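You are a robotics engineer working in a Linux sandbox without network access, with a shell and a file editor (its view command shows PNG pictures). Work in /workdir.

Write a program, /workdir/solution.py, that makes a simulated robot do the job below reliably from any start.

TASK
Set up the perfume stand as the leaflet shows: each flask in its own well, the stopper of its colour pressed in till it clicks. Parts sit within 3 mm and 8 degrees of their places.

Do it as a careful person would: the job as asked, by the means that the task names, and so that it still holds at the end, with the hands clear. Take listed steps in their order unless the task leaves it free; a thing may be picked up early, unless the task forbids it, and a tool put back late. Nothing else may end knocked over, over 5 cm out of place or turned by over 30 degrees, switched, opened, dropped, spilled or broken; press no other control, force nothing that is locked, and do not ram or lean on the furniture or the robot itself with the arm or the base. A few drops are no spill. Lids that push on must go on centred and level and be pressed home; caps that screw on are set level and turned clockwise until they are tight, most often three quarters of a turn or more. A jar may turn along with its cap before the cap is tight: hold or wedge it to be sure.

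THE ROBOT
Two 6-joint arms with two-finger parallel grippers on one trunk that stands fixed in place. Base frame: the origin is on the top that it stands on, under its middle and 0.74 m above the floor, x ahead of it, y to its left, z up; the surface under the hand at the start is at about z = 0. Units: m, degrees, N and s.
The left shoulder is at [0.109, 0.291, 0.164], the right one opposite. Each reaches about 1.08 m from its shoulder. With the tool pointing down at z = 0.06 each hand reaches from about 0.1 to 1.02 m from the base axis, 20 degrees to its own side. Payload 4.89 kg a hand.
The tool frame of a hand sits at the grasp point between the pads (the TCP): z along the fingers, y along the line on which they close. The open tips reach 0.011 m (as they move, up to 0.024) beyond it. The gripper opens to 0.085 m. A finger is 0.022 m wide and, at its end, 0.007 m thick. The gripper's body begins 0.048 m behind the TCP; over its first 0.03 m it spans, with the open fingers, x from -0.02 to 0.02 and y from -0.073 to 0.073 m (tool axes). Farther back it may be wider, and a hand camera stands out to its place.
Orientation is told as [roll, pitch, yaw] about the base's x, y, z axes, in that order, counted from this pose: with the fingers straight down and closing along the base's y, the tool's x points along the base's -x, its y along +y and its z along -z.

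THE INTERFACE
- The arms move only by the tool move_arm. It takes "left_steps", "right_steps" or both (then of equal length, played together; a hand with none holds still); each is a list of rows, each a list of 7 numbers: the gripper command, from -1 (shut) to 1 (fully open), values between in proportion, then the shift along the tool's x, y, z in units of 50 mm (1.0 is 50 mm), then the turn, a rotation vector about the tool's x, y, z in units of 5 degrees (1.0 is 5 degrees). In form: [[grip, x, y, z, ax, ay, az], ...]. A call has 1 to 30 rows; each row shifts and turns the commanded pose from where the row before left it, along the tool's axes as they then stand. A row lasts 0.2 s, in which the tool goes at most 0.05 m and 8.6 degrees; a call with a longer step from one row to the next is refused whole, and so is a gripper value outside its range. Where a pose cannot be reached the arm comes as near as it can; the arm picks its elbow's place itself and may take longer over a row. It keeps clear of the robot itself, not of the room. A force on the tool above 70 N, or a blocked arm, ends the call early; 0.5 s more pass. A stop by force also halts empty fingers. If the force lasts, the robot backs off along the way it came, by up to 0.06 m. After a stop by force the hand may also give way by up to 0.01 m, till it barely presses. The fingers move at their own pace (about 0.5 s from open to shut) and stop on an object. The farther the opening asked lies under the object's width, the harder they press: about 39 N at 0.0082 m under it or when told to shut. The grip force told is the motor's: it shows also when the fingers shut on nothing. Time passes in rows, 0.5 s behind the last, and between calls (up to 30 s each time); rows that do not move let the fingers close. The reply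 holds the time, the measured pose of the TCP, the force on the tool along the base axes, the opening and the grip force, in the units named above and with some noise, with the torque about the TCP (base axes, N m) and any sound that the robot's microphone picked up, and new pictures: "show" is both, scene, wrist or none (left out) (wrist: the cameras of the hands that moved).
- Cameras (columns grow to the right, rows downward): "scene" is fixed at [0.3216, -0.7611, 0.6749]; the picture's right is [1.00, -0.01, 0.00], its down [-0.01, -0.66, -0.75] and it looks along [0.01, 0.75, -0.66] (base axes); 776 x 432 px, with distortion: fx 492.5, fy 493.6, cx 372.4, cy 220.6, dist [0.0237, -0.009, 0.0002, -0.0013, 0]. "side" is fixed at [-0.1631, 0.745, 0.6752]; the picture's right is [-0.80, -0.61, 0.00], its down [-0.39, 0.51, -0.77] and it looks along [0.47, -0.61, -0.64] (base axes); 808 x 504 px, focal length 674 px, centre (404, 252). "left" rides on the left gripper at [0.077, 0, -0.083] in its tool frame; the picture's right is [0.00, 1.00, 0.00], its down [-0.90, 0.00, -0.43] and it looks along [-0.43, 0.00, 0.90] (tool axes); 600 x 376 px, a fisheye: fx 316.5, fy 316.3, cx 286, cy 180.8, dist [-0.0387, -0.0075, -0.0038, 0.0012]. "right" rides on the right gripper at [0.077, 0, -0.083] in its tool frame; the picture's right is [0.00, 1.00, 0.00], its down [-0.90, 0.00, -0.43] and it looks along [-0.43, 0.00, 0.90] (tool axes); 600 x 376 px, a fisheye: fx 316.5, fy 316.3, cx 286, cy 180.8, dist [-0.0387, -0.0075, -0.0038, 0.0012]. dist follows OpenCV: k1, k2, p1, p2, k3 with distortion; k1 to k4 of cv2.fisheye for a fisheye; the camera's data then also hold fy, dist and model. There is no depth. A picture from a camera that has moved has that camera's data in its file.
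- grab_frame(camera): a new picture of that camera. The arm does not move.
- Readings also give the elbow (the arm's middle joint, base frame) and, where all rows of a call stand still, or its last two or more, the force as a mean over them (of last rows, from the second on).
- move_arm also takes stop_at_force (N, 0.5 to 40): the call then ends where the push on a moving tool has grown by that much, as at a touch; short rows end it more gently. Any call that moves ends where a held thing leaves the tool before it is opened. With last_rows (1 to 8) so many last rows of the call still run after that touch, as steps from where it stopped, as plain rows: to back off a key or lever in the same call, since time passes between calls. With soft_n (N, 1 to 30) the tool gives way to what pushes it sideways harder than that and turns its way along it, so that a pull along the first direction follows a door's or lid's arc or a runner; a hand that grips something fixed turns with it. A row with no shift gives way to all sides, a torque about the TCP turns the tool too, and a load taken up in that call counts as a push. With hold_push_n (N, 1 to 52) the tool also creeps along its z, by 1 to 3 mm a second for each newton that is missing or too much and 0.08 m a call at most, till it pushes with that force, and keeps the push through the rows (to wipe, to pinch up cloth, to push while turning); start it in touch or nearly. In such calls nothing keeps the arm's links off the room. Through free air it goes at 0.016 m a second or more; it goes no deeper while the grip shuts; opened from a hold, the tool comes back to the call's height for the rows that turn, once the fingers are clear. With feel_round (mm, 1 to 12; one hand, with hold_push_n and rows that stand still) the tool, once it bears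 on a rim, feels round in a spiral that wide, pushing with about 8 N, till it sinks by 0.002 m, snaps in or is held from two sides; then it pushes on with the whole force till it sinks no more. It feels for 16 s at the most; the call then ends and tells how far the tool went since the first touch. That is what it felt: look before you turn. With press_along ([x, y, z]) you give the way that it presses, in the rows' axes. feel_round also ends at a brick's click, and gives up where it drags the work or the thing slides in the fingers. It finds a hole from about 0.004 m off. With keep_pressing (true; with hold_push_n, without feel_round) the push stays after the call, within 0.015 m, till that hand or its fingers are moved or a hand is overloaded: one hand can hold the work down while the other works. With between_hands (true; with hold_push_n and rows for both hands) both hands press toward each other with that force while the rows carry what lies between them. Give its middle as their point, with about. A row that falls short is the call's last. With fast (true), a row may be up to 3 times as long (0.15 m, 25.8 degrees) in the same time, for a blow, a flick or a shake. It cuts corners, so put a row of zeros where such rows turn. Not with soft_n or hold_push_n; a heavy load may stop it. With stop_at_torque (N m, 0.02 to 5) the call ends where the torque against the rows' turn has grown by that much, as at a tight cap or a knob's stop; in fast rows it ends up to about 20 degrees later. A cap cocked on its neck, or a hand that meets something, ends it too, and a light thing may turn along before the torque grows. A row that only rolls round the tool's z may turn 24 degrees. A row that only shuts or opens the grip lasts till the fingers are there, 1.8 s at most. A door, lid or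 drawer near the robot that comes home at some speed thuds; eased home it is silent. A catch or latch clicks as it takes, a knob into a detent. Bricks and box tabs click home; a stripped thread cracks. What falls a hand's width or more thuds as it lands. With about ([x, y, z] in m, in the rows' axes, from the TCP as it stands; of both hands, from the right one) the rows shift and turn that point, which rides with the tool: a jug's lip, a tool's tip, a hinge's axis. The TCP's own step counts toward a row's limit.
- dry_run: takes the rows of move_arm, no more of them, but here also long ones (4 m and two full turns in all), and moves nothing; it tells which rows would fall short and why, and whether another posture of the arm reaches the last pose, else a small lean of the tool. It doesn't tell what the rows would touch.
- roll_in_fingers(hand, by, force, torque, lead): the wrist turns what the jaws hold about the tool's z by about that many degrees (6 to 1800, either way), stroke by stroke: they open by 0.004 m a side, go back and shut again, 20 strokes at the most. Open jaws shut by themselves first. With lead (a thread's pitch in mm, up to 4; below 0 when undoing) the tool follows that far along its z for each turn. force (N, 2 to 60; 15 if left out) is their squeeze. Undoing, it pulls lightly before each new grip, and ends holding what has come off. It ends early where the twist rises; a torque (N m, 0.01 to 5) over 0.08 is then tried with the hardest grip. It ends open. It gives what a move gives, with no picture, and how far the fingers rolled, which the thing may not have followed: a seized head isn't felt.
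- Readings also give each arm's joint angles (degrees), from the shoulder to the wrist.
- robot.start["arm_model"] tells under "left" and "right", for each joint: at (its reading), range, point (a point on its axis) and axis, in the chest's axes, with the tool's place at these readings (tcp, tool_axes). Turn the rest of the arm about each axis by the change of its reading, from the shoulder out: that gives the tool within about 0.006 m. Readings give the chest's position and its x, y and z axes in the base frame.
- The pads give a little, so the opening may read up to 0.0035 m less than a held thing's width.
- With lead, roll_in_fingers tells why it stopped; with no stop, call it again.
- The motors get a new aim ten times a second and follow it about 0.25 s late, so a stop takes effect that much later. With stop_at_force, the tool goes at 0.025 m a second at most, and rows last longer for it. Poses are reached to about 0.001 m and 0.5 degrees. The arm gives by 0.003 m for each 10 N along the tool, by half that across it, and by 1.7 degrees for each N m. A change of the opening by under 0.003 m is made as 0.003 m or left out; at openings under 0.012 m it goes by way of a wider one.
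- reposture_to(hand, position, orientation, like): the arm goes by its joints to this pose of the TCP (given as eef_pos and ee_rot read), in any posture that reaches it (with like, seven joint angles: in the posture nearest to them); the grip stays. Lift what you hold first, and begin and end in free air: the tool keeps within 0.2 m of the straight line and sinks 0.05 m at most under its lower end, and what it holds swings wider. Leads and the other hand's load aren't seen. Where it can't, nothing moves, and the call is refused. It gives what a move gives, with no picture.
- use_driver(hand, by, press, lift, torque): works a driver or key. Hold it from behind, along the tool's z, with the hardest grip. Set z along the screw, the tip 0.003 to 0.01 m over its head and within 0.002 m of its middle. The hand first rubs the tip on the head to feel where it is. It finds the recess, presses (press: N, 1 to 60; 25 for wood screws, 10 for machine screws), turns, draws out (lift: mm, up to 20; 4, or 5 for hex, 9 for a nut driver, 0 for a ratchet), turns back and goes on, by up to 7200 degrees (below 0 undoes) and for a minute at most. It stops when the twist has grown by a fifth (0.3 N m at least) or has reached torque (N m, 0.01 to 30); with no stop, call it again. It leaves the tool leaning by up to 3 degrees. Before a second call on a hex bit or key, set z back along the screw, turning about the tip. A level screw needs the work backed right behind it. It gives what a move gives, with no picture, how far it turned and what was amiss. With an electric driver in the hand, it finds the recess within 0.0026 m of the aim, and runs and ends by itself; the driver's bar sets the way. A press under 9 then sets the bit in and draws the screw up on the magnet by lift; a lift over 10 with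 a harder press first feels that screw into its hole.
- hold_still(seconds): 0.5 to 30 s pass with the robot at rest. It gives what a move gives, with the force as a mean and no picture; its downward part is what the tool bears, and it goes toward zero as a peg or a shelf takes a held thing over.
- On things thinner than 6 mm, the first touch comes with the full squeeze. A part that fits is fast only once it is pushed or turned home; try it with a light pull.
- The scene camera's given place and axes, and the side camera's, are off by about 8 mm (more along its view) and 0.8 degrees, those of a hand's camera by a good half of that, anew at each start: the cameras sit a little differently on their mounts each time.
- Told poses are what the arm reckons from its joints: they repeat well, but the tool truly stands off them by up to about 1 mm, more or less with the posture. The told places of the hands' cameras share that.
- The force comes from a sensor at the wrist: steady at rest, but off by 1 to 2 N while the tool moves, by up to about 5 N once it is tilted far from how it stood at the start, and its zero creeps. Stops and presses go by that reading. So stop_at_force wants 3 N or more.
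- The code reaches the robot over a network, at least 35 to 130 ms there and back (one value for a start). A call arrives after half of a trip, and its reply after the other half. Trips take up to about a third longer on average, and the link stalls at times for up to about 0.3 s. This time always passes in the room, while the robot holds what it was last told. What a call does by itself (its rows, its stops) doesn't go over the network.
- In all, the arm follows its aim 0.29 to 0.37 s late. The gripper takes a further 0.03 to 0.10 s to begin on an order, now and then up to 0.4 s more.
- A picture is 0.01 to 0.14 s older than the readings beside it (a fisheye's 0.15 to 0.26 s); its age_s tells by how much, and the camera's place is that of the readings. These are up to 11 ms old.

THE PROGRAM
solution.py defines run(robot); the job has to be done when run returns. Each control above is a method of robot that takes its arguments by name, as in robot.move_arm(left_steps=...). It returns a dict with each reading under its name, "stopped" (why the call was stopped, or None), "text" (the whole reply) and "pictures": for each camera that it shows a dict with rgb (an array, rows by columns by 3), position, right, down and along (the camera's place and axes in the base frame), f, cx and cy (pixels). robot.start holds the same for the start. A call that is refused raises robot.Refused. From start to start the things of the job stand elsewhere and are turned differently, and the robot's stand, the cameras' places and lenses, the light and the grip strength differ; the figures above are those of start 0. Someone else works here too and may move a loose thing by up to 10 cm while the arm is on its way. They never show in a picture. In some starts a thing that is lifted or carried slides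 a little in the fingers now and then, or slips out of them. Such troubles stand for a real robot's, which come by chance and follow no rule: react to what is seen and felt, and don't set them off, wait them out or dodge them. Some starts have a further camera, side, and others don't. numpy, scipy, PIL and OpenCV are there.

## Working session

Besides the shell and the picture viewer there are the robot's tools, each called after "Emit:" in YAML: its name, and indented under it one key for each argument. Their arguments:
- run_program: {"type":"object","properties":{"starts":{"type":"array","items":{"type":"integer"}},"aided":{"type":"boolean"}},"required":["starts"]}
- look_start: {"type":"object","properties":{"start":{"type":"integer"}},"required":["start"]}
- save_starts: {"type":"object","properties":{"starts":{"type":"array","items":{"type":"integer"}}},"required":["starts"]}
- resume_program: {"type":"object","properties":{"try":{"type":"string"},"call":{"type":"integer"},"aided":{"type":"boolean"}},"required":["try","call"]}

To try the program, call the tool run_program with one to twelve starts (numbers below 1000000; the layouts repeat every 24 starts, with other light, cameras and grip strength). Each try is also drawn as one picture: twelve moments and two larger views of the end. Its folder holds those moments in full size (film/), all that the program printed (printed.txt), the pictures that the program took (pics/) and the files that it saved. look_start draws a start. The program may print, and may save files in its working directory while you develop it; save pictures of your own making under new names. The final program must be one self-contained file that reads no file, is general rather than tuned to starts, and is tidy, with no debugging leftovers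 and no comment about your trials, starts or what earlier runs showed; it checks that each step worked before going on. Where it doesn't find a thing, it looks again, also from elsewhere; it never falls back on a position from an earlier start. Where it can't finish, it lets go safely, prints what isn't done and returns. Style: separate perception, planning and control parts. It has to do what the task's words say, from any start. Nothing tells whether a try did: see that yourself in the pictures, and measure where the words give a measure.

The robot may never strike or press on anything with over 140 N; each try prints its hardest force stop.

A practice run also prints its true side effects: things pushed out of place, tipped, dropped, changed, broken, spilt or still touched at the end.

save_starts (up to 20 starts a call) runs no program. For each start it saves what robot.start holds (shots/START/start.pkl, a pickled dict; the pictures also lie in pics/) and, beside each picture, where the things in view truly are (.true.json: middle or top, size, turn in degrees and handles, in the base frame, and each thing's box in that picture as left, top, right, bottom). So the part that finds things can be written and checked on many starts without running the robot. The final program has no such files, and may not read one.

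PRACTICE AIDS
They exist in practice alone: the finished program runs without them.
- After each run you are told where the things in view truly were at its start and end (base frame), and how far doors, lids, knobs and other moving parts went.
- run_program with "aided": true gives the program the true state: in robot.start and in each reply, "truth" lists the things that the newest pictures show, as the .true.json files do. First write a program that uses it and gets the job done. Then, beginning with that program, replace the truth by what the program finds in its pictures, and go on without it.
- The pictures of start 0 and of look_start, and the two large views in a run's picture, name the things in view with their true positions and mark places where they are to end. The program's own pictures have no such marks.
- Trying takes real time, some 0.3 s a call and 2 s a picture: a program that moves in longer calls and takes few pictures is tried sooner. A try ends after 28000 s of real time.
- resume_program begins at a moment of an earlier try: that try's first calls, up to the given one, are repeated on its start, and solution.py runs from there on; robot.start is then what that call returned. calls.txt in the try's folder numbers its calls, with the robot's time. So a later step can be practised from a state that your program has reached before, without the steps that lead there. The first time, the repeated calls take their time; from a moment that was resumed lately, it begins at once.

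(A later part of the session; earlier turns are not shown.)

View /workdir/v/a.png

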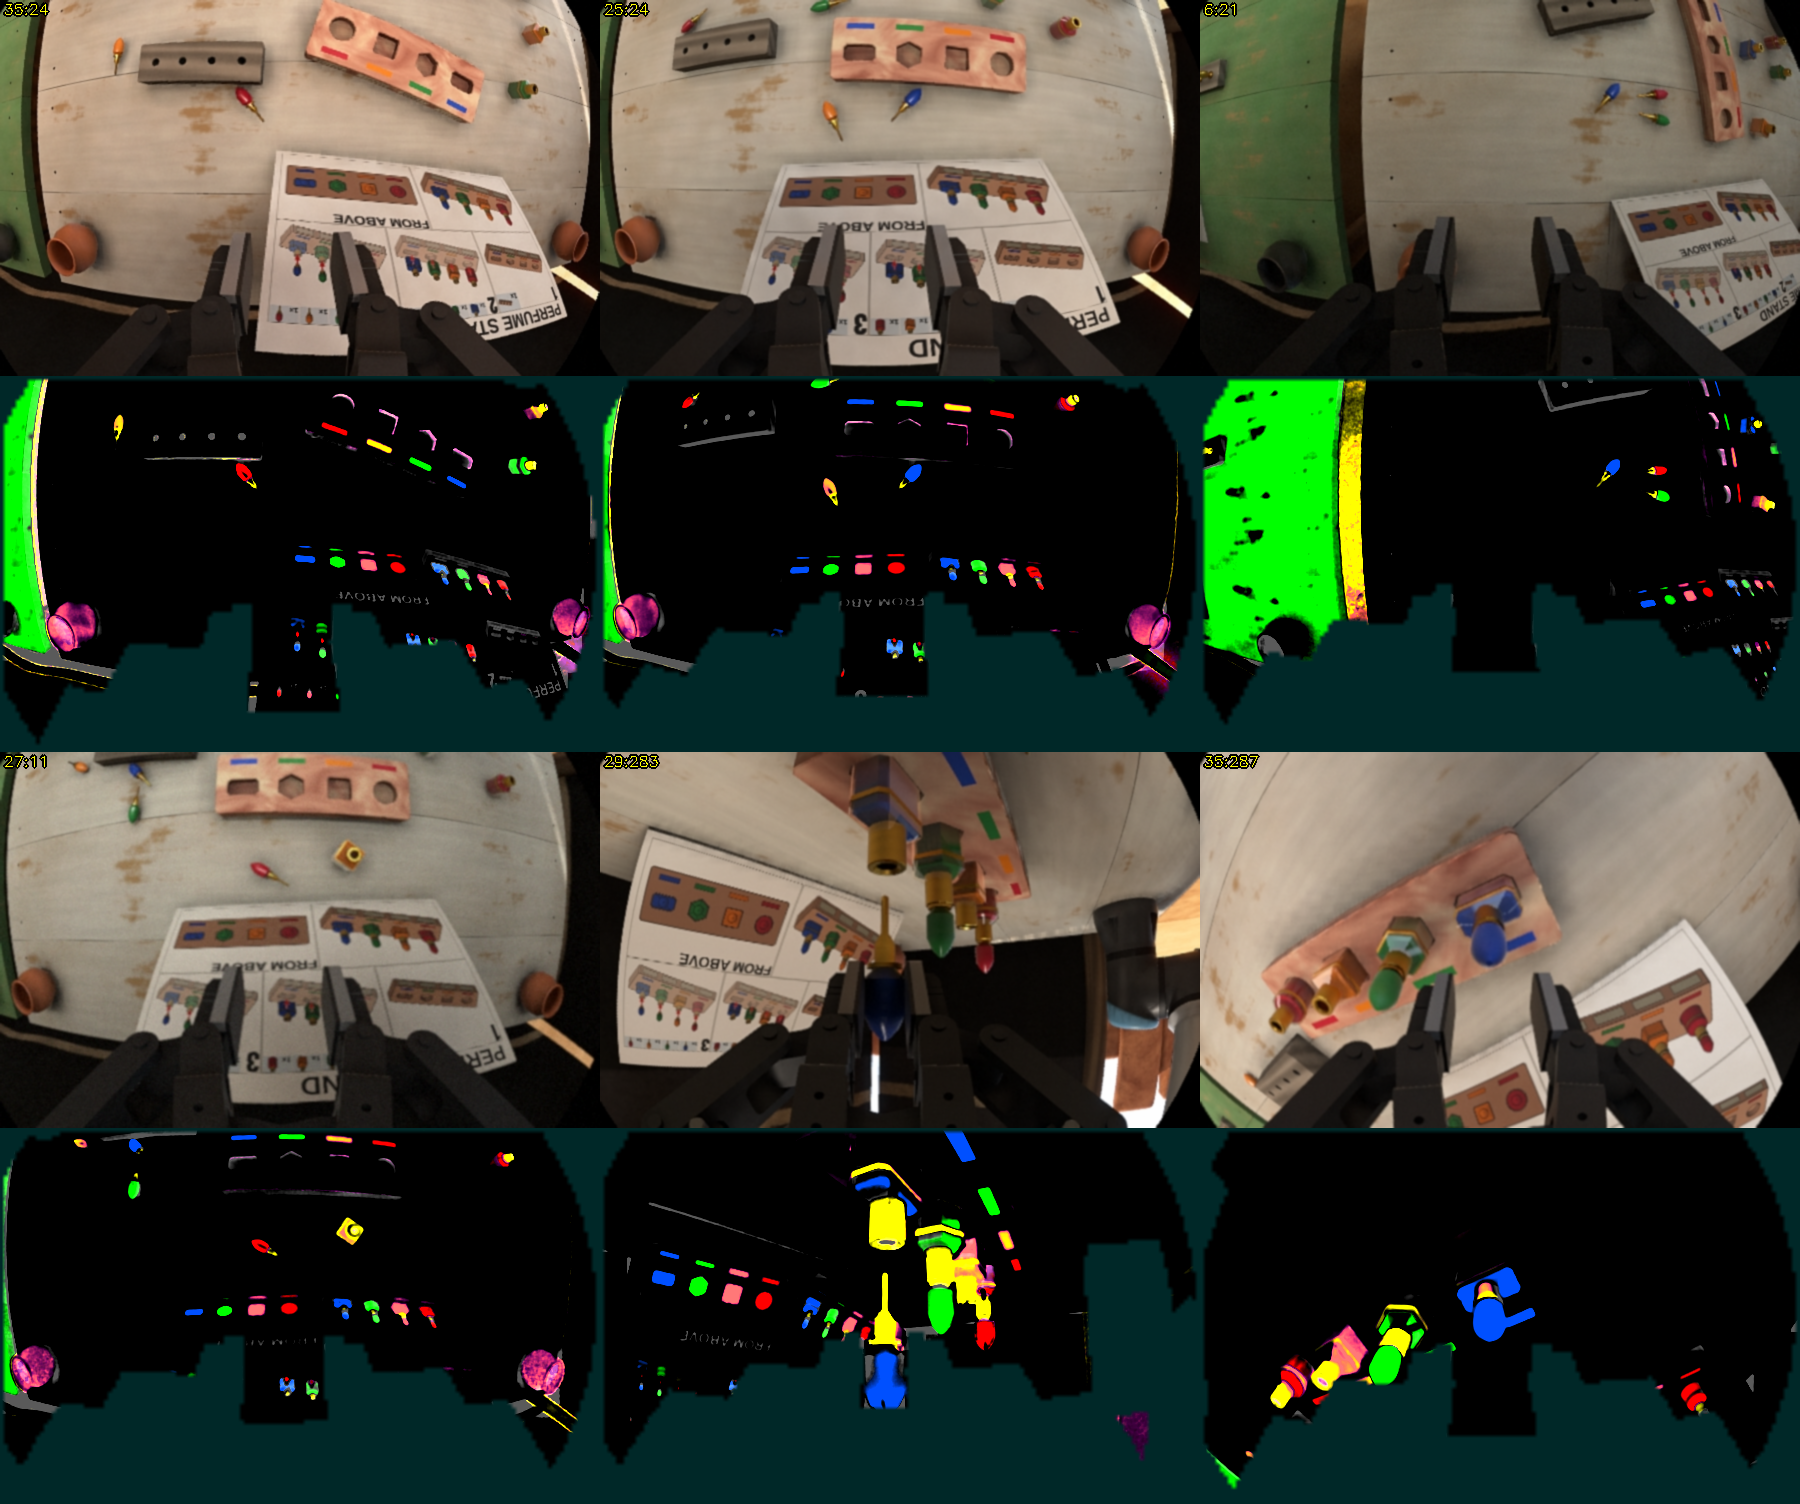

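```bash
cd /workdir; wc -l src/*.py exp/*.py; cat src/a_head.py src/b1_view.py
```

```text
  229 src/a_head.py
  247 src/b1_view.py
  229 src/c_kin.py
  256 src/d_plan.py
   94 src/e_ctl.py
  362 src/f_job.py
   18 exp/aid.py
   46 exp/ba.py
   35 exp/base.py
   25 exp/cam.py
   12 exp/data.py
   19 exp/dev.py
    9 exp/dry_an.py
   24 exp/feas.py
   17 exp/feas2.py
    6 exp/hook.py
   24 exp/logger.py
   22 exp/m2.py
   24 exp/m3.py
    9 exp/p_cal.py
    9 exp/p_col.py
   17 exp/plot.py
   24 exp/t_dry.py
   20 exp/t_fing.py
   15 exp/tr.py
 1792 total
"""Sets up the perfume stand: every flask into its well, then every stopper pressed into its flask.

The file has five parts: the sizes of the things, perception (hand-camera pictures to poses),
planning (kinematics, clearances, grasps, routes), control (one arm's guarded moves) and the job.
Poses are 4 x 4 matrices in the base frame; lengths are in metres and angles in radians.
"""
import contextlib
import functools
import itertools
from dataclasses import dataclass, field, replace

import cv2
import numpy as np
from scipy import ndimage, optimize
from scipy.sparse import csgraph
from scipy.spatial.transform import Rotation

# ======================================================================================
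# THE THINGS AND SOME GEOMETRY
# ======================================================================================

MM = 0.001
DEG = np.pi / 180
UP = np.array([0.0, 0.0, 1.0])
HANDS = ("left", "right")
COLOURS = ("red", "orange", "green", "blue")
PARTS = tuple(itertools.product(("flask", "stopper"), COLOURS))

# Stand: origin under its middle, x along the row of wells, a colour bar before each well.
STAND_SIZE = np.array([290, 95, 36]) * MM
STAND_TOP = STAND_SIZE[2]
WELL_X = dict(zip(COLOURS, np.array([-105, -35, 35, 105]) * MM))
WELL_Y, WELL_FLOOR = 8 * MM, 19 * MM
BAR_Y, BAR_HALF = -33 * MM, np.array([20, 4.5]) * MM

RACK_SIZE = np.array([190, 60, 40]) * MM
BOXES = {"rack": RACK_SIZE, "stand": STAND_SIZE}

# Leaflet: origin at the middle of its lower edge, leaning back toward its +y.
LEAFLET_WIDTH, LEAFLET_LENGTH, LEAFLET_DEPTH, LEAFLET_SLOPE = 0.42, 0.305, 0.193, 60 * DEG

# Flask: origin under its foot, z up through the neck.
FLASK_HEIGHT, BODY_HEIGHT, BAND_HEIGHT = 70 * MM, 44 * MM, 39 * MM
NECK_RADIUS, MOUTH_RADIUS, NECK_MIDDLE = 9.2 * MM, 6.5 * MM, 61.5 * MM
BODY_HALF = dict(zip(COLOURS, np.array([[18, 18], [16.5, 16.5], [17, 19.6], [22, 11.5]]) * MM))
SYMMETRY = {"red": 12, "orange": 4, "green": 6, "blue": 2}

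# Stopper: origin in the middle of its head's barrel, z from the wand toward the head's point.
HEAD_RADIUS, HEAD_POINT, COLLAR_DROP, WAND_DROP = 9.5 * MM, 19.5 * MM, 14.5 * MM, 46.5 * MM

# Hand, in the tool frame.
FINGER_TIP, FINGER_HALF_WIDTH = 23.5 * MM, 11 * MM
CAMERA_AT = np.array([0.077, 0.0, -0.083])
TOOL_DOWN = np.diag([-1.0, 1.0, -1.0])


def pose(position=(0, 0, 0), rotation=None):
    matrix = np.eye(4)
    matrix[:3, 3] = position
    if rotation is not None:
        matrix[:3, :3] = rotation
    return matrix


def turn(axis, angle):
    return Rotation.from_euler(axis, angle).as_matrix()


def flat_pose(x, y, yaw, z=0.0):
    c, s = np.cos(yaw), np.sin(yaw)
    return pose((x, y, z), [[c, -s, 0], [s, c, 0], [0, 0, 1]])


def yaw_of(matrix):
    return np.arctan2(matrix[1, 0], matrix[0, 0])


def shifted(matrix, shift):
    moved = np.array(matrix)
    moved[..., :3, 3] += shift
    return moved


def apply(matrix, points):
    """Points (P, 3) carried by one pose or by a stack of poses."""
    return np.asarray(points) @ np.swapaxes(matrix[..., :3, :3], -1, -2) + matrix[..., None, :3, 3]


def unit(vector):
    return vector / (np.linalg.norm(vector, axis=-1, keepdims=True) + 1e-12)


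def wrap(angle):
    return (angle + np.pi) % (2 * np.pi) - np.pi


def step_between(start, end):
    """Shift and rotation vector from one pose to another, in the axes of the first."""
    step = np.linalg.inv(start) @ end
    return step[:3, 3], Rotation.from_matrix(step[:3, :3]).as_rotvec()


def gap_between(start, end):
    return tuple(np.linalg.norm(part) for part in step_between(start, end))


def line_between(start, end, stride, twist=7 * DEG):
    """Poses on the straight way to `end`, without `start`."""
    shift, spin = step_between(start, end)
    count = max(1, int(np.ceil(max(np.linalg.norm(shift) / stride, np.linalg.norm(spin) / twist))))
    return np.array([start @ pose(shift * share, Rotation.from_rotvec(spin * share).as_matrix())
                     for share in np.arange(1, count + 1) / count])


class Setback(Exception):
    """A step did not work; the job looks again and tries anew."""


@dataclass
class Scene:
    """What is known of the table. Parts are keyed by (kind, colour)."""
    stand: np.ndarray = None
    rack: np.ndarray = None
    leaflet: np.ndarray = None
    pots: list = field(default_factory=list)
    parts: dict = field(default_factory=dict)

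    def home(self, part):
        """The pose in which a part belongs."""
        kind, colour = part
        height = WELL_FLOOR + (FLASK_HEIGHT + COLLAR_DROP if kind == "stopper" else 0)
        return self.stand @ pose((WELL_X[colour], WELL_Y, height))

    def installed(self):
        """The parts that stand upright at their places."""
        return [part for part, at in self.parts.items()
                if gap_between(self.home(part), at)[0] < 5 * MM and at[2, 2] > 0.98]

    def move_stand(self, stand):
        """Notes a new pose of the stand; what is in it goes along."""
        for part in self.installed():
            self.parts[part] = stand @ np.linalg.inv(self.stand) @ self.parts[part]
        self.stand = stand



def other_hand(hand):
    return HANDS[hand == "left"]


def name_of(part):
    return f"{part[1]} {part[0]}"


def middle_of(part, at):
    return at[:3, 3] + at[:3, 2] * (BAND_HEIGHT if part[0] == "flask" else -COLLAR_DROP)


def on_table(part, at):
    """The nearest pose in which a part rests on the table."""
    kind, colour = part
    x, y = at[:2, 3]
    if kind == "flask" and at[2, 2] > 0.7:
        return flat_pose(x, y, yaw_of(at))
    lying = flat_pose(x, y, np.arctan2(at[1, 2], at[0, 2])) @ pose(rotation=turn("y", 90 * DEG))
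    if kind == "stopper":
        return shifted(lying, UP * HEAD_RADIUS) @ flat_pose(0, 0, yaw_of(lying.T @ at))
    faces = 6 if colour == "green" else 4
    face = round(yaw_of(lying.T @ at) / (2 * np.pi) * faces)
    height = BODY_HALF[colour][face % 2 if faces == 4 else 0]
    return shifted(lying, UP * height) @ flat_pose(0, 0, 2 * np.pi * face / faces)


def block(frame, half=(0, 0, 0), rounding=0.0):
    """An obstacle: a box about a frame's origin, grown all round by `rounding`."""
    return frame, np.array(half, float), rounding


def rod(start, end, radius):
    start, end = np.array(start, float), np.array(end, float)
    axes = np.linalg.svd((end - start)[None])[2].T
    return block(pose((start + end) / 2, axes), (np.linalg.norm(end - start) / 2, 0, 0), radius)


def part_blocks(part, at):
    def along(low, high, radius):
        return rod(*apply(at, [(0, 0, low * MM), (0, 0, high * MM)]), radius * MM)

    kind, colour = part
    if kind == "stopper":
        return [along(-7, 10, 9.5), along(-25, -15, 5), along(-45, -25, 2)]
    half = np.append(BODY_HALF[colour], BODY_HEIGHT / 2) - 4 * MM
    return [block(at @ pose(UP * BODY_HEIGHT / 2), half, 5 * MM), along(45, 63, 10.5)]


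def scene_blocks(scene, without=()):
    """The things on the table; where one is not found yet, all the room that it may take up."""
    blocks = [rod((x, y, 0.04), (x, y, 0.06), 0.06) for x, y in scene.pots]
    if scene.leaflet is None:
        blocks.append(block(pose((0.62, 0, 0)), (0.12, 0.5, 0.27)))
    else:
        sheet = (scene.leaflet @ pose(rotation=turn("x", LEAFLET_SLOPE))
                 @ pose((0, LEAFLET_LENGTH / 2, 0)))
        blocks.append(block(sheet, (LEAFLET_WIDTH / 2, LEAFLET_LENGTH / 2, 0), 4 * MM))
        blocks.append(block(scene.leaflet @ pose((0, 0.7 * LEAFLET_DEPTH, 0)),
                            (LEAFLET_WIDTH / 2, 0.3 * LEAFLET_DEPTH, 0.13)))
    if scene.stand is None:
        blocks.append(block(pose((0.45, 0, 0)), (0.25, 0.6, 0.07)))
    for name, size in BOXES.items():
        if getattr(scene, name) is not None and name not in without:
            blocks.append(block(getattr(scene, name), size * [0.5, 0.5, 1]))
    for part, at in scene.parts.items():
        if part not in without:
            blocks += part_blocks(part, at)
    return blocks


def block_gaps(blocks, centres, radii):
    """For each ball (N, B), its distance from the nearest block."""
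    flat = centres.reshape(-1, 3).astype(np.float32).T.copy()
    nearest = np.full(flat.shape[1], np.inf, np.float32)
    for frame, half, rounding in blocks:
        frame = frame.astype(np.float32)
        local = np.abs(frame[:3, :3].T @ (flat - frame[:3, 3:])) - half[:, None].astype(np.float32)
        np.maximum(local, 0, out=local)
        np.minimum(nearest, np.sqrt((local * local).sum(axis=0)) - rounding, out=nearest)
    return nearest.reshape(centres.shape[:-1]) - radii


# ======================================================================================
# PERCEPTION
# ======================================================================================

# Per colour: hue and its spread in degrees, and the saturation from which it counts.
HUES = {"red": (350, 16, 0.5), "orange": (27, 10, 0.6), "green": (130, 45, 0.2),
        "blue": (228, 24, 0.35), "gold": (42, 14, 0.5), "clay": (17, 9, 0.52)}
EDGE_FLOOR = 0.035


@dataclass
class Mount:
    """How a hand's camera truly sits, in the axes of its told place."""
    offset: np.ndarray = field(default_factory=pose)


def sample(image, pixels):
    """Values of an image at (N, P, 2) pixel positions; zero outside it."""
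    return cv2.remap(image, pixels.astype(np.float32), None, cv2.INTER_LINEAR)


def hidden(eye, points, blocks):
    """Which points have a block between them and the eye."""
    result = np.zeros(len(points), bool)
    for frame, half, rounding in blocks:
        start = (eye - frame[:3, 3]) @ frame[:3, :3]
        span = (points - eye) @ frame[:3, :3] + 1e-12
        first, second = (-half - rounding - start) / span, (half + rounding - start) / span
        enter, leave = np.minimum(first, second).max(axis=1), np.maximum(first, second).min(axis=1)
        result |= (0 < enter) & (enter < np.minimum(leave, 0.99))
    return result


class View:
    """A picture from a hand's fisheye camera, with what is needed to read it."""

    def __init__(self, picture, mount, tool, width, robot=()):
        axes = np.stack([picture["right"], picture["down"], picture["along"]], axis=1)
        self.told = pose(picture["position"], Rotation.from_matrix(axes).as_matrix())
        self.mount, self.tool, self.robot = mount, tool, list(robot)
        self.focal = np.array([picture["f"], picture["fy"]])
        self.centre = np.array([picture["cx"], picture["cy"]])
        self.lens = np.append(picture["dist"][::-1], 1.0)
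        self.rgb = cv2.GaussianBlur(np.asarray(picture["rgb"], np.float32), (0, 0), 0.7)
        self.fingers = [block(tool @ pose((0, 0, -0.08)), (0.036, 0.05, 0.032))]
        for side, (y, z, *half) in itertools.product((1, -1), (
                (4, 5, 11, 3.5, 19), (10, -3, 11, 5, 20), (17, -36, 21, 18, 21))):
            self.fingers.append(block(tool @ pose((0, side * (width / 2 + y * MM), z * MM)),
                                      np.array(half) * MM))

    @property
    def camera(self):
        return self.told @ self.mount.offset

    @property
    def eye(self):
        return self.camera[:3, 3]

    def project(self, points):
        local = (points - self.eye) @ self.camera[:3, :3]
        aside = np.hypot(local[..., 0], local[..., 1]) + 1e-12
        angle = np.minimum(np.arctan2(aside, local[..., 2]), 1.5)
        scale = angle * np.polyval(self.lens, angle**2) / aside
        return local[..., :2] * scale[..., None] * self.focal + self.centre

    def rays(self, pixels):
        flat = (pixels - self.centre) / self.focal
        bent = angle = np.linalg.norm(flat, axis=-1, keepdims=True) + 1e-12
        for _ in range(8):
            angle = bent / np.polyval(self.lens, np.minimum(angle, 1.5) ** 2)
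        return np.concatenate([flat * np.sin(angle) / bent, np.cos(angle)], -1) @ self.camera[:3, :3].T

    def sees(self, points, blocks=()):
        pixels = self.project(points)
        inside = ((pixels > 3) & (pixels < np.array(self.rgb.shape[1::-1]) - 4)).all(axis=1)
        inside &= np.linalg.norm((pixels - self.centre) / self.focal, axis=1) < 0.98
        return inside & ~hidden(self.eye, points, self.fingers + self.robot + list(blocks))

    def open(self):
        """1 where the picture shows the room and not the robot."""
        rows, columns = self.rgb.shape[:2]
        pixels = np.stack(np.meshgrid(np.arange(2, columns, 4), np.arange(2, rows, 4)), axis=-1)
        seen = self.sees(self.eye + self.rays(pixels).reshape(-1, 3)).reshape(pixels.shape[:2])
        return cv2.resize(seen.astype(np.float32), (columns, rows))

    def colours(self):
        """For each colour, how surely each pixel has it. The grey table sets the white balance."""
        logs = np.log(self.rgb[::4, ::4][self.open[::4, ::4] > 0.5] + 1)
        logs = logs[(logs.min(axis=1) > np.quantile(logs.min(axis=1), 0.5))]
        tints = logs - logs.mean(axis=1, keepdims=True)
        tint = np.array([0.08, 0.0, -0.08])
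        for spread in (0.2, 0.1, 0.05, 0.05):
            weights = np.exp(-np.sum((tints - tint) ** 2, axis=1) / spread**2) + 1e-30
            tint = weights @ tints / weights.sum()
        hsv = cv2.cvtColor(self.rgb / np.exp(tint, dtype=np.float32), cv2.COLOR_RGB2HSV)
        hue, saturation, value = cv2.split(hsv)
        self.hsv = hsv
        vivid = np.clip((saturation * value - 8) / 10, 0, 1) * self.open
        maps = {}
        for name, (middle, spread, least) in HUES.items():
            off = np.abs((hue - middle + 180) % 360 - 180) / spread
            maps[name] = (np.clip(2.5 - 2 * off, 0, 1) * vivid
                          * np.clip(0.5 + (saturation - least) / 0.15, 0, 1))
        around = cv2.morphologyEx(value, cv2.MORPH_CLOSE, np.ones((21, 21)))
        maps["dark"] = np.clip((0.55 - (value + 8) / (around + 8)) / 0.15, 0, 1) * self.open
        return maps

    def edges(self):
        """The squared colour gradient as a vector at twice its angle, and its strength."""
        logs = np.log(self.rgb + 15)
        logs = 2 * logs - logs.mean(axis=2, keepdims=True)
        dx, dy = (cv2.Sobel(logs, cv2.CV_32F, *order) / 8 for order in ((1, 0), (0, 1)))
        return np.stack([dx * dx - dy * dy, 2 * dx * dy, dx * dx + dy * dy], axis=-1).mean(axis=2)

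    def soft_edges(self):
        return cv2.GaussianBlur(self.edges[..., :2] / (self.edges[..., 2:] + EDGE_FLOOR**2), (0, 0), 1.2)


# ---- outlines: short pieces (N, 2, 3) of the edges that show from an eye in the thing's frame

def loop_edges(corners, spacing):
    pieces = []
    for start, end in zip(corners, np.roll(corners, -1, axis=0)):
        points = np.linspace(start, end, 2 + int(np.linalg.norm(end - start) / spacing))
        pieces.append(np.stack([points[:-1], points[1:]], axis=1))
    return np.concatenate(pieces)


def rectangle(middle, half):
    return np.array(middle) + np.array([(1, 1, 0), (-1, 1, 0), (-1, -1, 0), (1, -1, 0)]) * (*half[:2], 0)


def bar_outline(_eye):
    return np.concatenate([loop_edges(rectangle((x, BAR_Y, STAND_TOP), BAR_HALF), 1.5 * MM)
                           for x in WELL_X.values()])


class Edges:
    """The visible pieces of an outline in one view, and how they move with the thing."""

    def __init__(self, view, outline, at, blocks):
        pieces = outline(apply(np.linalg.inv(at), [view.eye])[0])
        pieces = pieces[view.sees(apply(at, pieces.mean(axis=1)), blocks)]
        ends = view.project(apply(at, pieces))
        along = ends[:, 1] - ends[:, 0]
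        self.view, self.model, self.pixels = view, pieces.mean(axis=1), ends.mean(axis=1)
        self.points = apply(at, self.model)
        self.lengths = np.minimum(np.linalg.norm(along, axis=1), 5.0)
        self.normals = unit(along) @ [[0, 1], [-1, 0]]
        nx, ny = self.normals.T
        self.doubled = np.stack([nx * nx - ny * ny, 2 * nx * ny], axis=1).astype(np.float32)

    def motion(self, pivot):
        """Pixel motion (6, P, 2) for unit shifts along and turns about the pivot's axes."""
        axes = pivot[:3, :3].T[:, None]
        moves = np.concatenate([axes + 0 * self.points, np.cross(axes, self.points - pivot[:3, 3])])
        return (self.view.project(self.points + 1e-5 * moves) - self.view.project(self.points)) / 1e-5

    def support(self, shifts):
        """How much edge lies under the pieces, for each set of pixel shifts (N, P, 2)."""
        found = sample(self.view.soft_edges, self.pixels + shifts)
        return np.maximum((found * self.doubled).sum(axis=-1), 0) ** 2 @ self.lengths

    def match(self, reach):
        """For each piece, the offset of the likeliest edge along its normal, and a weight."""
        steps = np.arange(-2 * reach - 1, 2 * reach + 1.1, 0.5)
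        found = sample(self.view.edges, self.pixels[:, None] + steps[:, None] * self.normals[:, None])
        power = np.maximum((found[..., :2] * self.doubled[:, None]).sum(axis=-1), 0)
        sure = (power / (found[..., 2] + EDGE_FLOOR**2 / 2))[:, 1:-1] ** 2
        strength = ndimage.gaussian_filter1d(np.sqrt(power), 0.8, axis=1)
        before, peak, after = strength[:, :-2], strength[:, 1:-1], strength[:, 2:]
        offsets = steps[1:-1] + 0.25 * (after - before) / np.maximum(2 * peak - before - after, 1e-9)
        weights = (peak >= before) * (peak > after) * sure * np.exp(-0.5 * (offsets / reach) ** 2)
        best = np.arange(len(weights)), weights.argmax(axis=1)
        return np.where(weights[best] > 0, offsets[best], 0.0), weights[best]


def visible_edges(views, outline, at, blocks):
    found = [Edges(view, outline, at, blocks) for view in views]
    return [edges for edges in found if len(edges.pixels) > 5]


def fit_outline(views, outline, at, pivot, spread, blocks=(), trials=1500):
    """Moves a thing till its outline lies on the edges in the views.

    It may shift along and turn about the pivot's axes by about `spread`.
    Gives the pose and the share of the outline that is borne out.
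    """
    def moved(step):
        shift, spin = np.split(step * spread, 2)
        return pivot @ pose(shift, Rotation.from_rotvec(spin).as_matrix()) @ np.linalg.inv(pivot) @ at

    spread = np.array(spread, float)
    step, rng = np.zeros(6), np.random.default_rng(0)
    for scale in (1.0, 0.35) if trials else ():
        tries = scale * rng.uniform(-1, 1, (trials, 6)) * (np.arange(trials) > 0)[:, None]
        support = np.zeros(trials)
        for edges in visible_edges(views, outline, moved(step), blocks):
            support += edges.support(np.tensordot(tries * spread, edges.motion(pivot), 1))
        strayed = np.sum(((step + tries) * (spread > 0)) ** 2, axis=1)
        step = step + tries[np.argmax(support * (1 - 0.02 * strayed))]
    quality = 0.0
    for reach in (2.0, 1.5, 1.0, 1.0, 0.8, 0.8):
        normal, pull, borne, total = 4 * np.eye(6), -4 * step, 0.0, 30.0
        for edges in visible_edges(views, outline, moved(step), blocks):
            offsets, weights = edges.match(reach)
            rates = (edges.motion(pivot) * edges.normals).sum(axis=-1) * spread[:, None]
            weights = weights * edges.lengths
            normal, pull = normal + rates * weights @ rates.T, pull + rates @ (weights * offsets)
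            borne, total = borne + weights.sum(), total + edges.lengths.sum()
        step, quality = step + np.linalg.solve(normal, pull), borne / total
    return moved(step), quality


def flat_spread(shift, angle):
    return shift, shift, 0, 0, 0, angle


def calibrate(views, stand):
    """Finds how one hand's camera sits from its views of the stand's bars; gives the stand's pose."""
    mount, sightings = views[0].mount, []
    for view in views:
        at, _ = fit_outline([view], bar_outline, stand, stand, (0.015, 0.015, 0.012, 0, 0, 0.03), trials=6000)
        at, quality = fit_outline([view], bar_outline, at, at, [0.01] * 3 + [0.03] * 3, trials=0)
        if quality > 0.3:
            edges = Edges(view, bar_outline, at, ())
            offsets, weights = edges.match(1.0)
            sightings.append((edges, edges.pixels + offsets[:, None] * edges.normals, np.sqrt(weights)))
    if len(sightings) < 2:
        raise Setback("the stand's bars are not seen well")

    def misfit(values):
        mount.offset = pose(values[:3], Rotation.from_rotvec(values[3:6]).as_matrix())
        at = stand @ flat_pose(*values[6:])
        errors = [weights * ((edges.view.project(apply(at, edges.model)) - seen) * edges.normals).sum(1)
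                  for edges, seen, weights in sightings]
        return np.concatenate(errors + [values[:3] / 0.01, values[3:6] / 0.01])

    values = optimize.least_squares(misfit, np.zeros(9), x_scale=0.001, loss="soft_l1").x
    misfit(values)
    return stand @ flat_pose(*values[6:])
```

```bash
cd /workdir; cat src/f_job.py
```

```text
# ======================================================================================
# THE JOB
# ======================================================================================

SAFE_HEIGHT = 0.38
TRAVEL_OPENING = 33 * MM
SURVEY_POINTS = ((0.42, 0.36), (0.44, 0.06), (0.2, 0.04), (0.24, 0.32))  # on the left hand's side
CLOSE_RANGE, SURVEY_RANGE = 0.18, 0.48
PRESS_LIMIT = 55.0
TRIES_PER_PART = 10


class Job:
    """The steps of the job, each checked, and what to do when one of them fails."""

    def __init__(self, robot):
        self.robot = robot
        self.arms = {hand: Arm(robot, hand) for hand in HANDS}
        self.arm = self.arms["right"]
        self.mounts = {hand: Mount() for hand in HANDS}
        self.scene = Scene()
        self.origins = {}
        self.held = None
        self.done = set()
        self.tries = dict.fromkeys(PARTS, 0)
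        self.mishaps = []
        self.rng = np.random.default_rng(0)

    # ---- getting about

    def space(self, without=()):
        other = self.arms[other_hand(self.arm.hand)]
        opening = self.arm.width if self.held else max(self.arm.width, self.arm.opening)
        return Space(self.arm.hand, other.aim, scene_blocks(self.scene, without), opening, self.held)

    def travel(self, goal):
        try:
            self.arm.follow(self.space().route(self.arm.aim, goal, self.rng, bool(self.held)),
                            30 * MM if self.held else 43 * MM)
        except Setback:
            self.mishaps.append((self.arm.hand, goal))
            raise

    def park(self):
        self.travel(parked_tool(self.arm.hand))

    def use(self, hand):
        """Only one arm works at a time; the other one is parked."""
        if hand != self.arm.hand:
            self.park()
            self.arm = self.arms[hand]

    def bias(self, hand, tools):
        """Keep to the arm at work, and away from poses at which something has gone wrong."""
        cost = np.full(len(tools), 0.0 if hand == self.arm.hand else 0.5)
        for other, tool in self.mishaps:
            apart = np.abs(tools - tool)
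            alike = (apart[:, :3, 3].max(axis=1) < 0.06) & (apart[:, :3, :3].max(axis=(1, 2)) < 0.2)
            cost += 1.5 * alike * (other == hand)
        return cost

    # ---- looking

    def view(self):
        picture = self.arm.picture()
        return View(picture, self.mounts[self.arm.hand], self.arm.tool, self.arm.width)

    def look(self, target, distance, lean=0.0, yaw=None):
        for tool in plan_looks(self.space(), self.arm.aim, np.array(target), distance, lean, yaw):
            with contextlib.suppress(Setback):
                self.travel(tool)
                return self.view()
        raise Setback(f"the {self.arm.hand} hand finds no place to look from")

    def survey(self, scatter=0.0):
        """Views of the table on the working arm's side; `scatter` varies where from."""
        side = 1 if self.arm.hand == "left" else -1
        views = []
        for x, y in SURVEY_POINTS:
            dx, dy, lean, yaw = scatter * self.rng.uniform(-1, 1, 4) * (0.08, 0.1, 0.5, np.pi)
            with contextlib.suppress(Setback):
                views.append(self.look((x + dx, side * y + dy, 0), SURVEY_RANGE, abs(lean), yaw))
        return views

    def survey_all(self, scatter=0.0):
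        views = self.survey(scatter)
        self.use(other_hand(self.arm.hand))
        return views + self.survey(scatter)

    def prepare(self):
        """Clears the arms away, finds the things, and measures how each hand's camera sits."""
        for arm in self.arms.values():
            arm.line(shifted(arm.aim, UP * max(0.0, SAFE_HEIGHT - arm.aim[2, 3])), 40 * MM)
            arm.grip(TRAVEL_OPENING)
        self.use("left")
        views = []
        for attempt in range(3):
            views += self.survey_all(scatter=float(attempt > 0))
            self.scene = read_scene(views)
            if self.scene.stand is not None and self.scene.leaflet is not None:
                break
        if self.scene.stand is None:
            raise Setback("the stand is not found")
        for hand in (self.arm.hand, other_hand(self.arm.hand)):
            self.use(hand)
            stand = self.scene.stand
            close = [self.look(stand[:3, 3] + UP * STAND_TOP, distance, lean * DEG,
                               yaw_of(stand) + yaw * DEG)
                     for distance, lean, yaw in ((0.19, 0, 90), (0.32, 15, 20), (0.19, 0, -90),
                                                 (0.26, 30, -60))]
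            self.scene.stand = calibrate(close, stand)
            views += close
        self.scene = read_scene(views, self.scene.stand)
        self.origins = {name: getattr(self.scene, name) for name in BOXES}

    def search(self, part, near):
        """Looks for a part around where it last was, then over the whole table."""
        self.scene.parts.pop(part, None)
        views = []
        for attempt in range(near is None, 3):
            if attempt == 0:
                yaw = self.rng.uniform(-np.pi, np.pi)
                views += [self.look((*near[:2], 0.02), 0.3, 15 * DEG, yaw + k * 120 * DEG)
                          for k in range(3)]
            else:
                views += self.survey_all(scatter=attempt - 1.0)
            self.review(views, part)
            if part in self.scene.parts:
                return
        self.tries[part] += TRIES_PER_PART // 3
        raise Setback(f"the {name_of(part)} is not found")

    def review(self, views, part):
        found = find_part(views, self.scene, part)
        if found is not None:
            self.scene.parts[part] = found

    def examine(self, part):
        """Measures a part's pose from close above."""
        for _ in range(2):
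            at = self.scene.parts.get(part)
            if at is not None:
                found = track_part([self.look(middle_of(part, at), CLOSE_RANGE)], self.scene, part, at)
                if found is not None:
                    self.scene.parts[part] = found
                    return
            self.search(part, None if at is None else at[:3, 3])
        raise Setback(f"the {name_of(part)} is not seen from close by")

    # ---- taking and setting down

    def pick(self, part, grasp):
        arm, tool = self.arm, grasp.tool
        arm.grip(grasp.opening)
        self.travel(shifted(tool, UP * LIFT[part[0]]))
        self.confirm(part)
        if arm.feel(tool):
            self.mishaps.append((arm.hand, tool))
            raise Setback(f"the fingers touched something on the way to the {name_of(part)}")
        self.confirm(part)
        arm.grip(max(0.0, grasp.width - (9 * MM if grasp.width < 30 * MM else 4 * MM)))
        if abs(arm.width - grasp.width) > 2.5 * MM:
            raise Setback(f"the fingers did not close on the {name_of(part)}")
        self.held = part, np.linalg.inv(arm.tool) @ self.scene.parts.pop(part)
        arm.line(shifted(tool, UP * LIFT[part[0]]), 12 * MM)
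        self.check_load(self.view())

    def confirm(self, part):
        """Is the part still where it was measured?"""
        at = self.scene.parts[part]
        found = track_part([self.view()], self.scene, part, at)
        if found is None or gap_between(at, found)[0] > 3 * MM:
            raise Setback(f"the {name_of(part)} is no longer where it was")

    def check_load(self, view):
        """Measures how the part now sits in the fingers."""
        part, in_hand = self.held
        found = track_held(view, part, in_hand)
        if found is None:
            raise Setback(f"the {name_of(part)} does not sit well in the fingers")
        self.held = part, found

    def hover_over_home(self, part, goal):
        """Brings the held part over its place, by sight. Gives the tool pose that puts it there."""
        on_stand = np.linalg.inv(self.scene.stand) @ goal

        def hover():
            place = self.scene.stand @ on_stand @ np.linalg.inv(self.held[1])
            return shifted(place, UP * LIFT[part[0]])

        for _ in range(4):
            self.travel(hover())
            view = self.view()
            self.check_load(view)
            stand = track_stand([view], self.scene, self.held)
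            if stand is None:
                raise Setback("the stand is no longer where it was")
            self.scene.move_stand(stand)
            distance, angle = gap_between(self.arm.tool, hover())
            if distance < 4 * MM and angle < 5 * DEG:
                self.arm.line(hover())
                return shifted(hover(), -UP * LIFT[part[0]])
        raise Setback(f"the {name_of(part)} does not come to rest over its place")

    def release(self, at, opening):
        part, _ = self.held
        self.held = None
        self.scene.parts[part] = at
        self.arm.grip(opening)
        self.arm.line(shifted(self.arm.aim, UP * LIFT[part[0]]), 15 * MM)

    def lay_down(self, goal, opening):
        part, in_hand = self.held
        place = goal @ np.linalg.inv(in_hand)
        self.travel(shifted(place, UP * LIFT[part[0]]))
        self.arm.feel(shifted(place, -UP * 0.5 * MM), 4.0, 3 * MM)
        self.release(goal, opening)

    def seat_flask(self, part, plan):
        arm = self.arm
        for _ in range(3):
            place = self.hover_over_home(part, plan.goal)
            arm.feel(shifted(place, -UP * 5 * MM), 5.0, 3 * MM)
            if (arm.tool - place)[2, 3] > 4 * MM:
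                arm.send([arm.aim] * 3, hold_push_n=8, feel_round=4)
                arm.aim = arm.tool
            if (arm.tool - place)[2, 3] < 4 * MM:
                self.release(place @ self.held[1], plan.grasp.opening)
                return
            arm.line(shifted(place, UP * LIFT["flask"]), 12 * MM)
        raise Setback(f"the {name_of(part)} does not go into its well")

    def insert_stopper(self, part, plan):
        arm = self.arm
        for _ in range(3):
            place = self.hover_over_home(part, plan.goal)
            arm.feel(shifted(place, UP * 3 * MM), 4.0, 3 * MM)
            if (arm.tool - place)[2, 3] < 16 * MM:
                self.view()
                self.release(place @ self.held[1], plan.grasp.opening)
                return
            arm.line(shifted(place, UP * LIFT["stopper"]), 12 * MM)
        raise Setback(f"the {name_of(part)} does not go into the neck")

    def press(self, part):
        """Presses a stopper that stands in its flask till it clicks."""
        hand, tool = plan_press(self.scene, part, self.arm.hand, self.arm.aim)
        self.use(hand)
        arm, above = self.arm, shifted(tool, UP * 20 * MM)
        self.travel(above)
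        self.confirm(part)
        arm.grip(0.0)
        free = arm.force[2]
        if arm.feel(shifted(tool, UP * 3 * MM), 5.0, 3 * MM):
            raise Setback(f"the {name_of(part)} stands too high")
        clicked = False
        while not clicked and arm.force[2] - free < PRESS_LIMIT:
            if arm.send([shifted(arm.aim, -UP * 2 * MM)] * 2) or (arm.tool - tool)[2, 3] < -5 * MM:
                raise Setback(f"the fingertips did not bear on the {name_of(part)}")
            clicked = "snap" in arm.heard or "click" in arm.heard
        print(name_of(part), clicked, arm.force[2] - free, (arm.tool - tool)[2, 3])
        arm.line(above, 10 * MM)
        arm.grip(TRAVEL_OPENING)
        self.confirm(part)

    def make_room(self, part):
        shove = plan_shove(self.scene, part, self.origins)
        if shove is None:
            raise Setback(f"no hand can take the {name_of(part)}")
        name, hand, first, last = shove
        self.use(hand)
        self.arm.grip(20 * MM)
        self.travel(shifted(first, UP * 0.04))
        if not self.arm.feel(first):
            self.arm.feel(last, 20.0)
        self.arm.line(shifted(self.arm.aim, unit((first - last)[:3, 3]) * 6 * MM))
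        self.arm.line(shifted(self.arm.aim, UP * 0.04))
        at = getattr(self.scene, name)
        views = [self.look(at[:3, 3], 0.28, 15 * DEG, yaw_of(at) + yaw * DEG) for yaw in (90, -90)]
        update_boxes(views, self.scene)

    # ---- the order of things

    def advance(self, part):
        """Takes a part one step toward being done."""
        if part in self.scene.parts and part not in self.scene.installed():
            plan = plan_move(self.scene, part, self.bias)
            self.use(plan.hand if plan else self.arm.hand)
        self.examine(part)
        if part in self.scene.installed():
            if part[0] == "stopper":
                self.press(part)
            self.done.add(part)
            return
        plan = plan_move(self.scene, part, self.bias)
        if plan is None:
            self.make_room(part)
            return
        self.use(plan.hand)
        self.pick(part, plan.grasp)
        if not plan.to_insert:
            self.lay_down(plan.goal, plan.grasp.opening)
        elif part[0] == "flask":
            self.seat_flask(part, plan)
        else:
            self.insert_stopper(part, plan)

    def next_part(self):
        """Flasks before stoppers; among them, the one that is easiest to get at."""
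        def effort(part):
            if part in self.scene.installed():
                return -1
            plan = plan_move(self.scene, part, self.bias) if part in self.scene.parts else None
            return (plan.cost if plan else 50) + max(0, self.tries[part] - 3)

        for kind in ("flask", "stopper"):
            due = [part for part in PARTS if part[0] == kind and part not in self.done
                   and self.tries[part] < TRIES_PER_PART
                   and (kind == "flask" or ("flask", part[1]) in self.done)]
            if due:
                return min(due, key=effort)
        return None

    def recover(self):
        """Frees the hand after a setback: what it still holds is set down on the table."""
        arm = self.arm
        arm.send([arm.aim] * 2)
        if self.held and arm.width < arm.opening + 1.5 * MM:
            part, in_hand = self.held
            self.scene.parts[part] = on_table(part, arm.tool @ in_hand)
            self.held = None
        if not self.held:
            arm.grip(max(arm.width + 6 * MM, 20 * MM) if arm.width > arm.opening + MM else arm.opening)
        rises = [shifted(arm.aim, UP * rise) for rise in (0.01, 0.03, 0.05)]
        arm.line(rises[np.argmax(self.space().clearance_at(rises))], 12 * MM)
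        if self.held:
            part, in_hand = self.held
            at = arm.tool @ in_hand
            goal = plan_set_down(self.scene, self.arm.hand, part, in_hand, at, arm.width)
            self.lay_down(goal, arm.width + 10 * MM)
        arm.grip(TRAVEL_OPENING)

    def work(self):
        while part := self.next_part():
            self.tries[part] += 1
            try:
                self.advance(part)
            except (Setback, self.robot.Refused) as setback:
                print(f"Trying again: {setback}.")
                self.recover()


def run(robot):
    job = Job(robot)
    try:
        job.prepare()
        job.work()
        job.park()
    except (Setback, robot.Refused) as setback:
        print(f"Stopped: {setback}.")
    missing = [name_of(part) for part in PARTS if part not in job.done]
    print("Not done: " + ", ".join(missing) + "." if missing else "The perfume stand is set up.")
```

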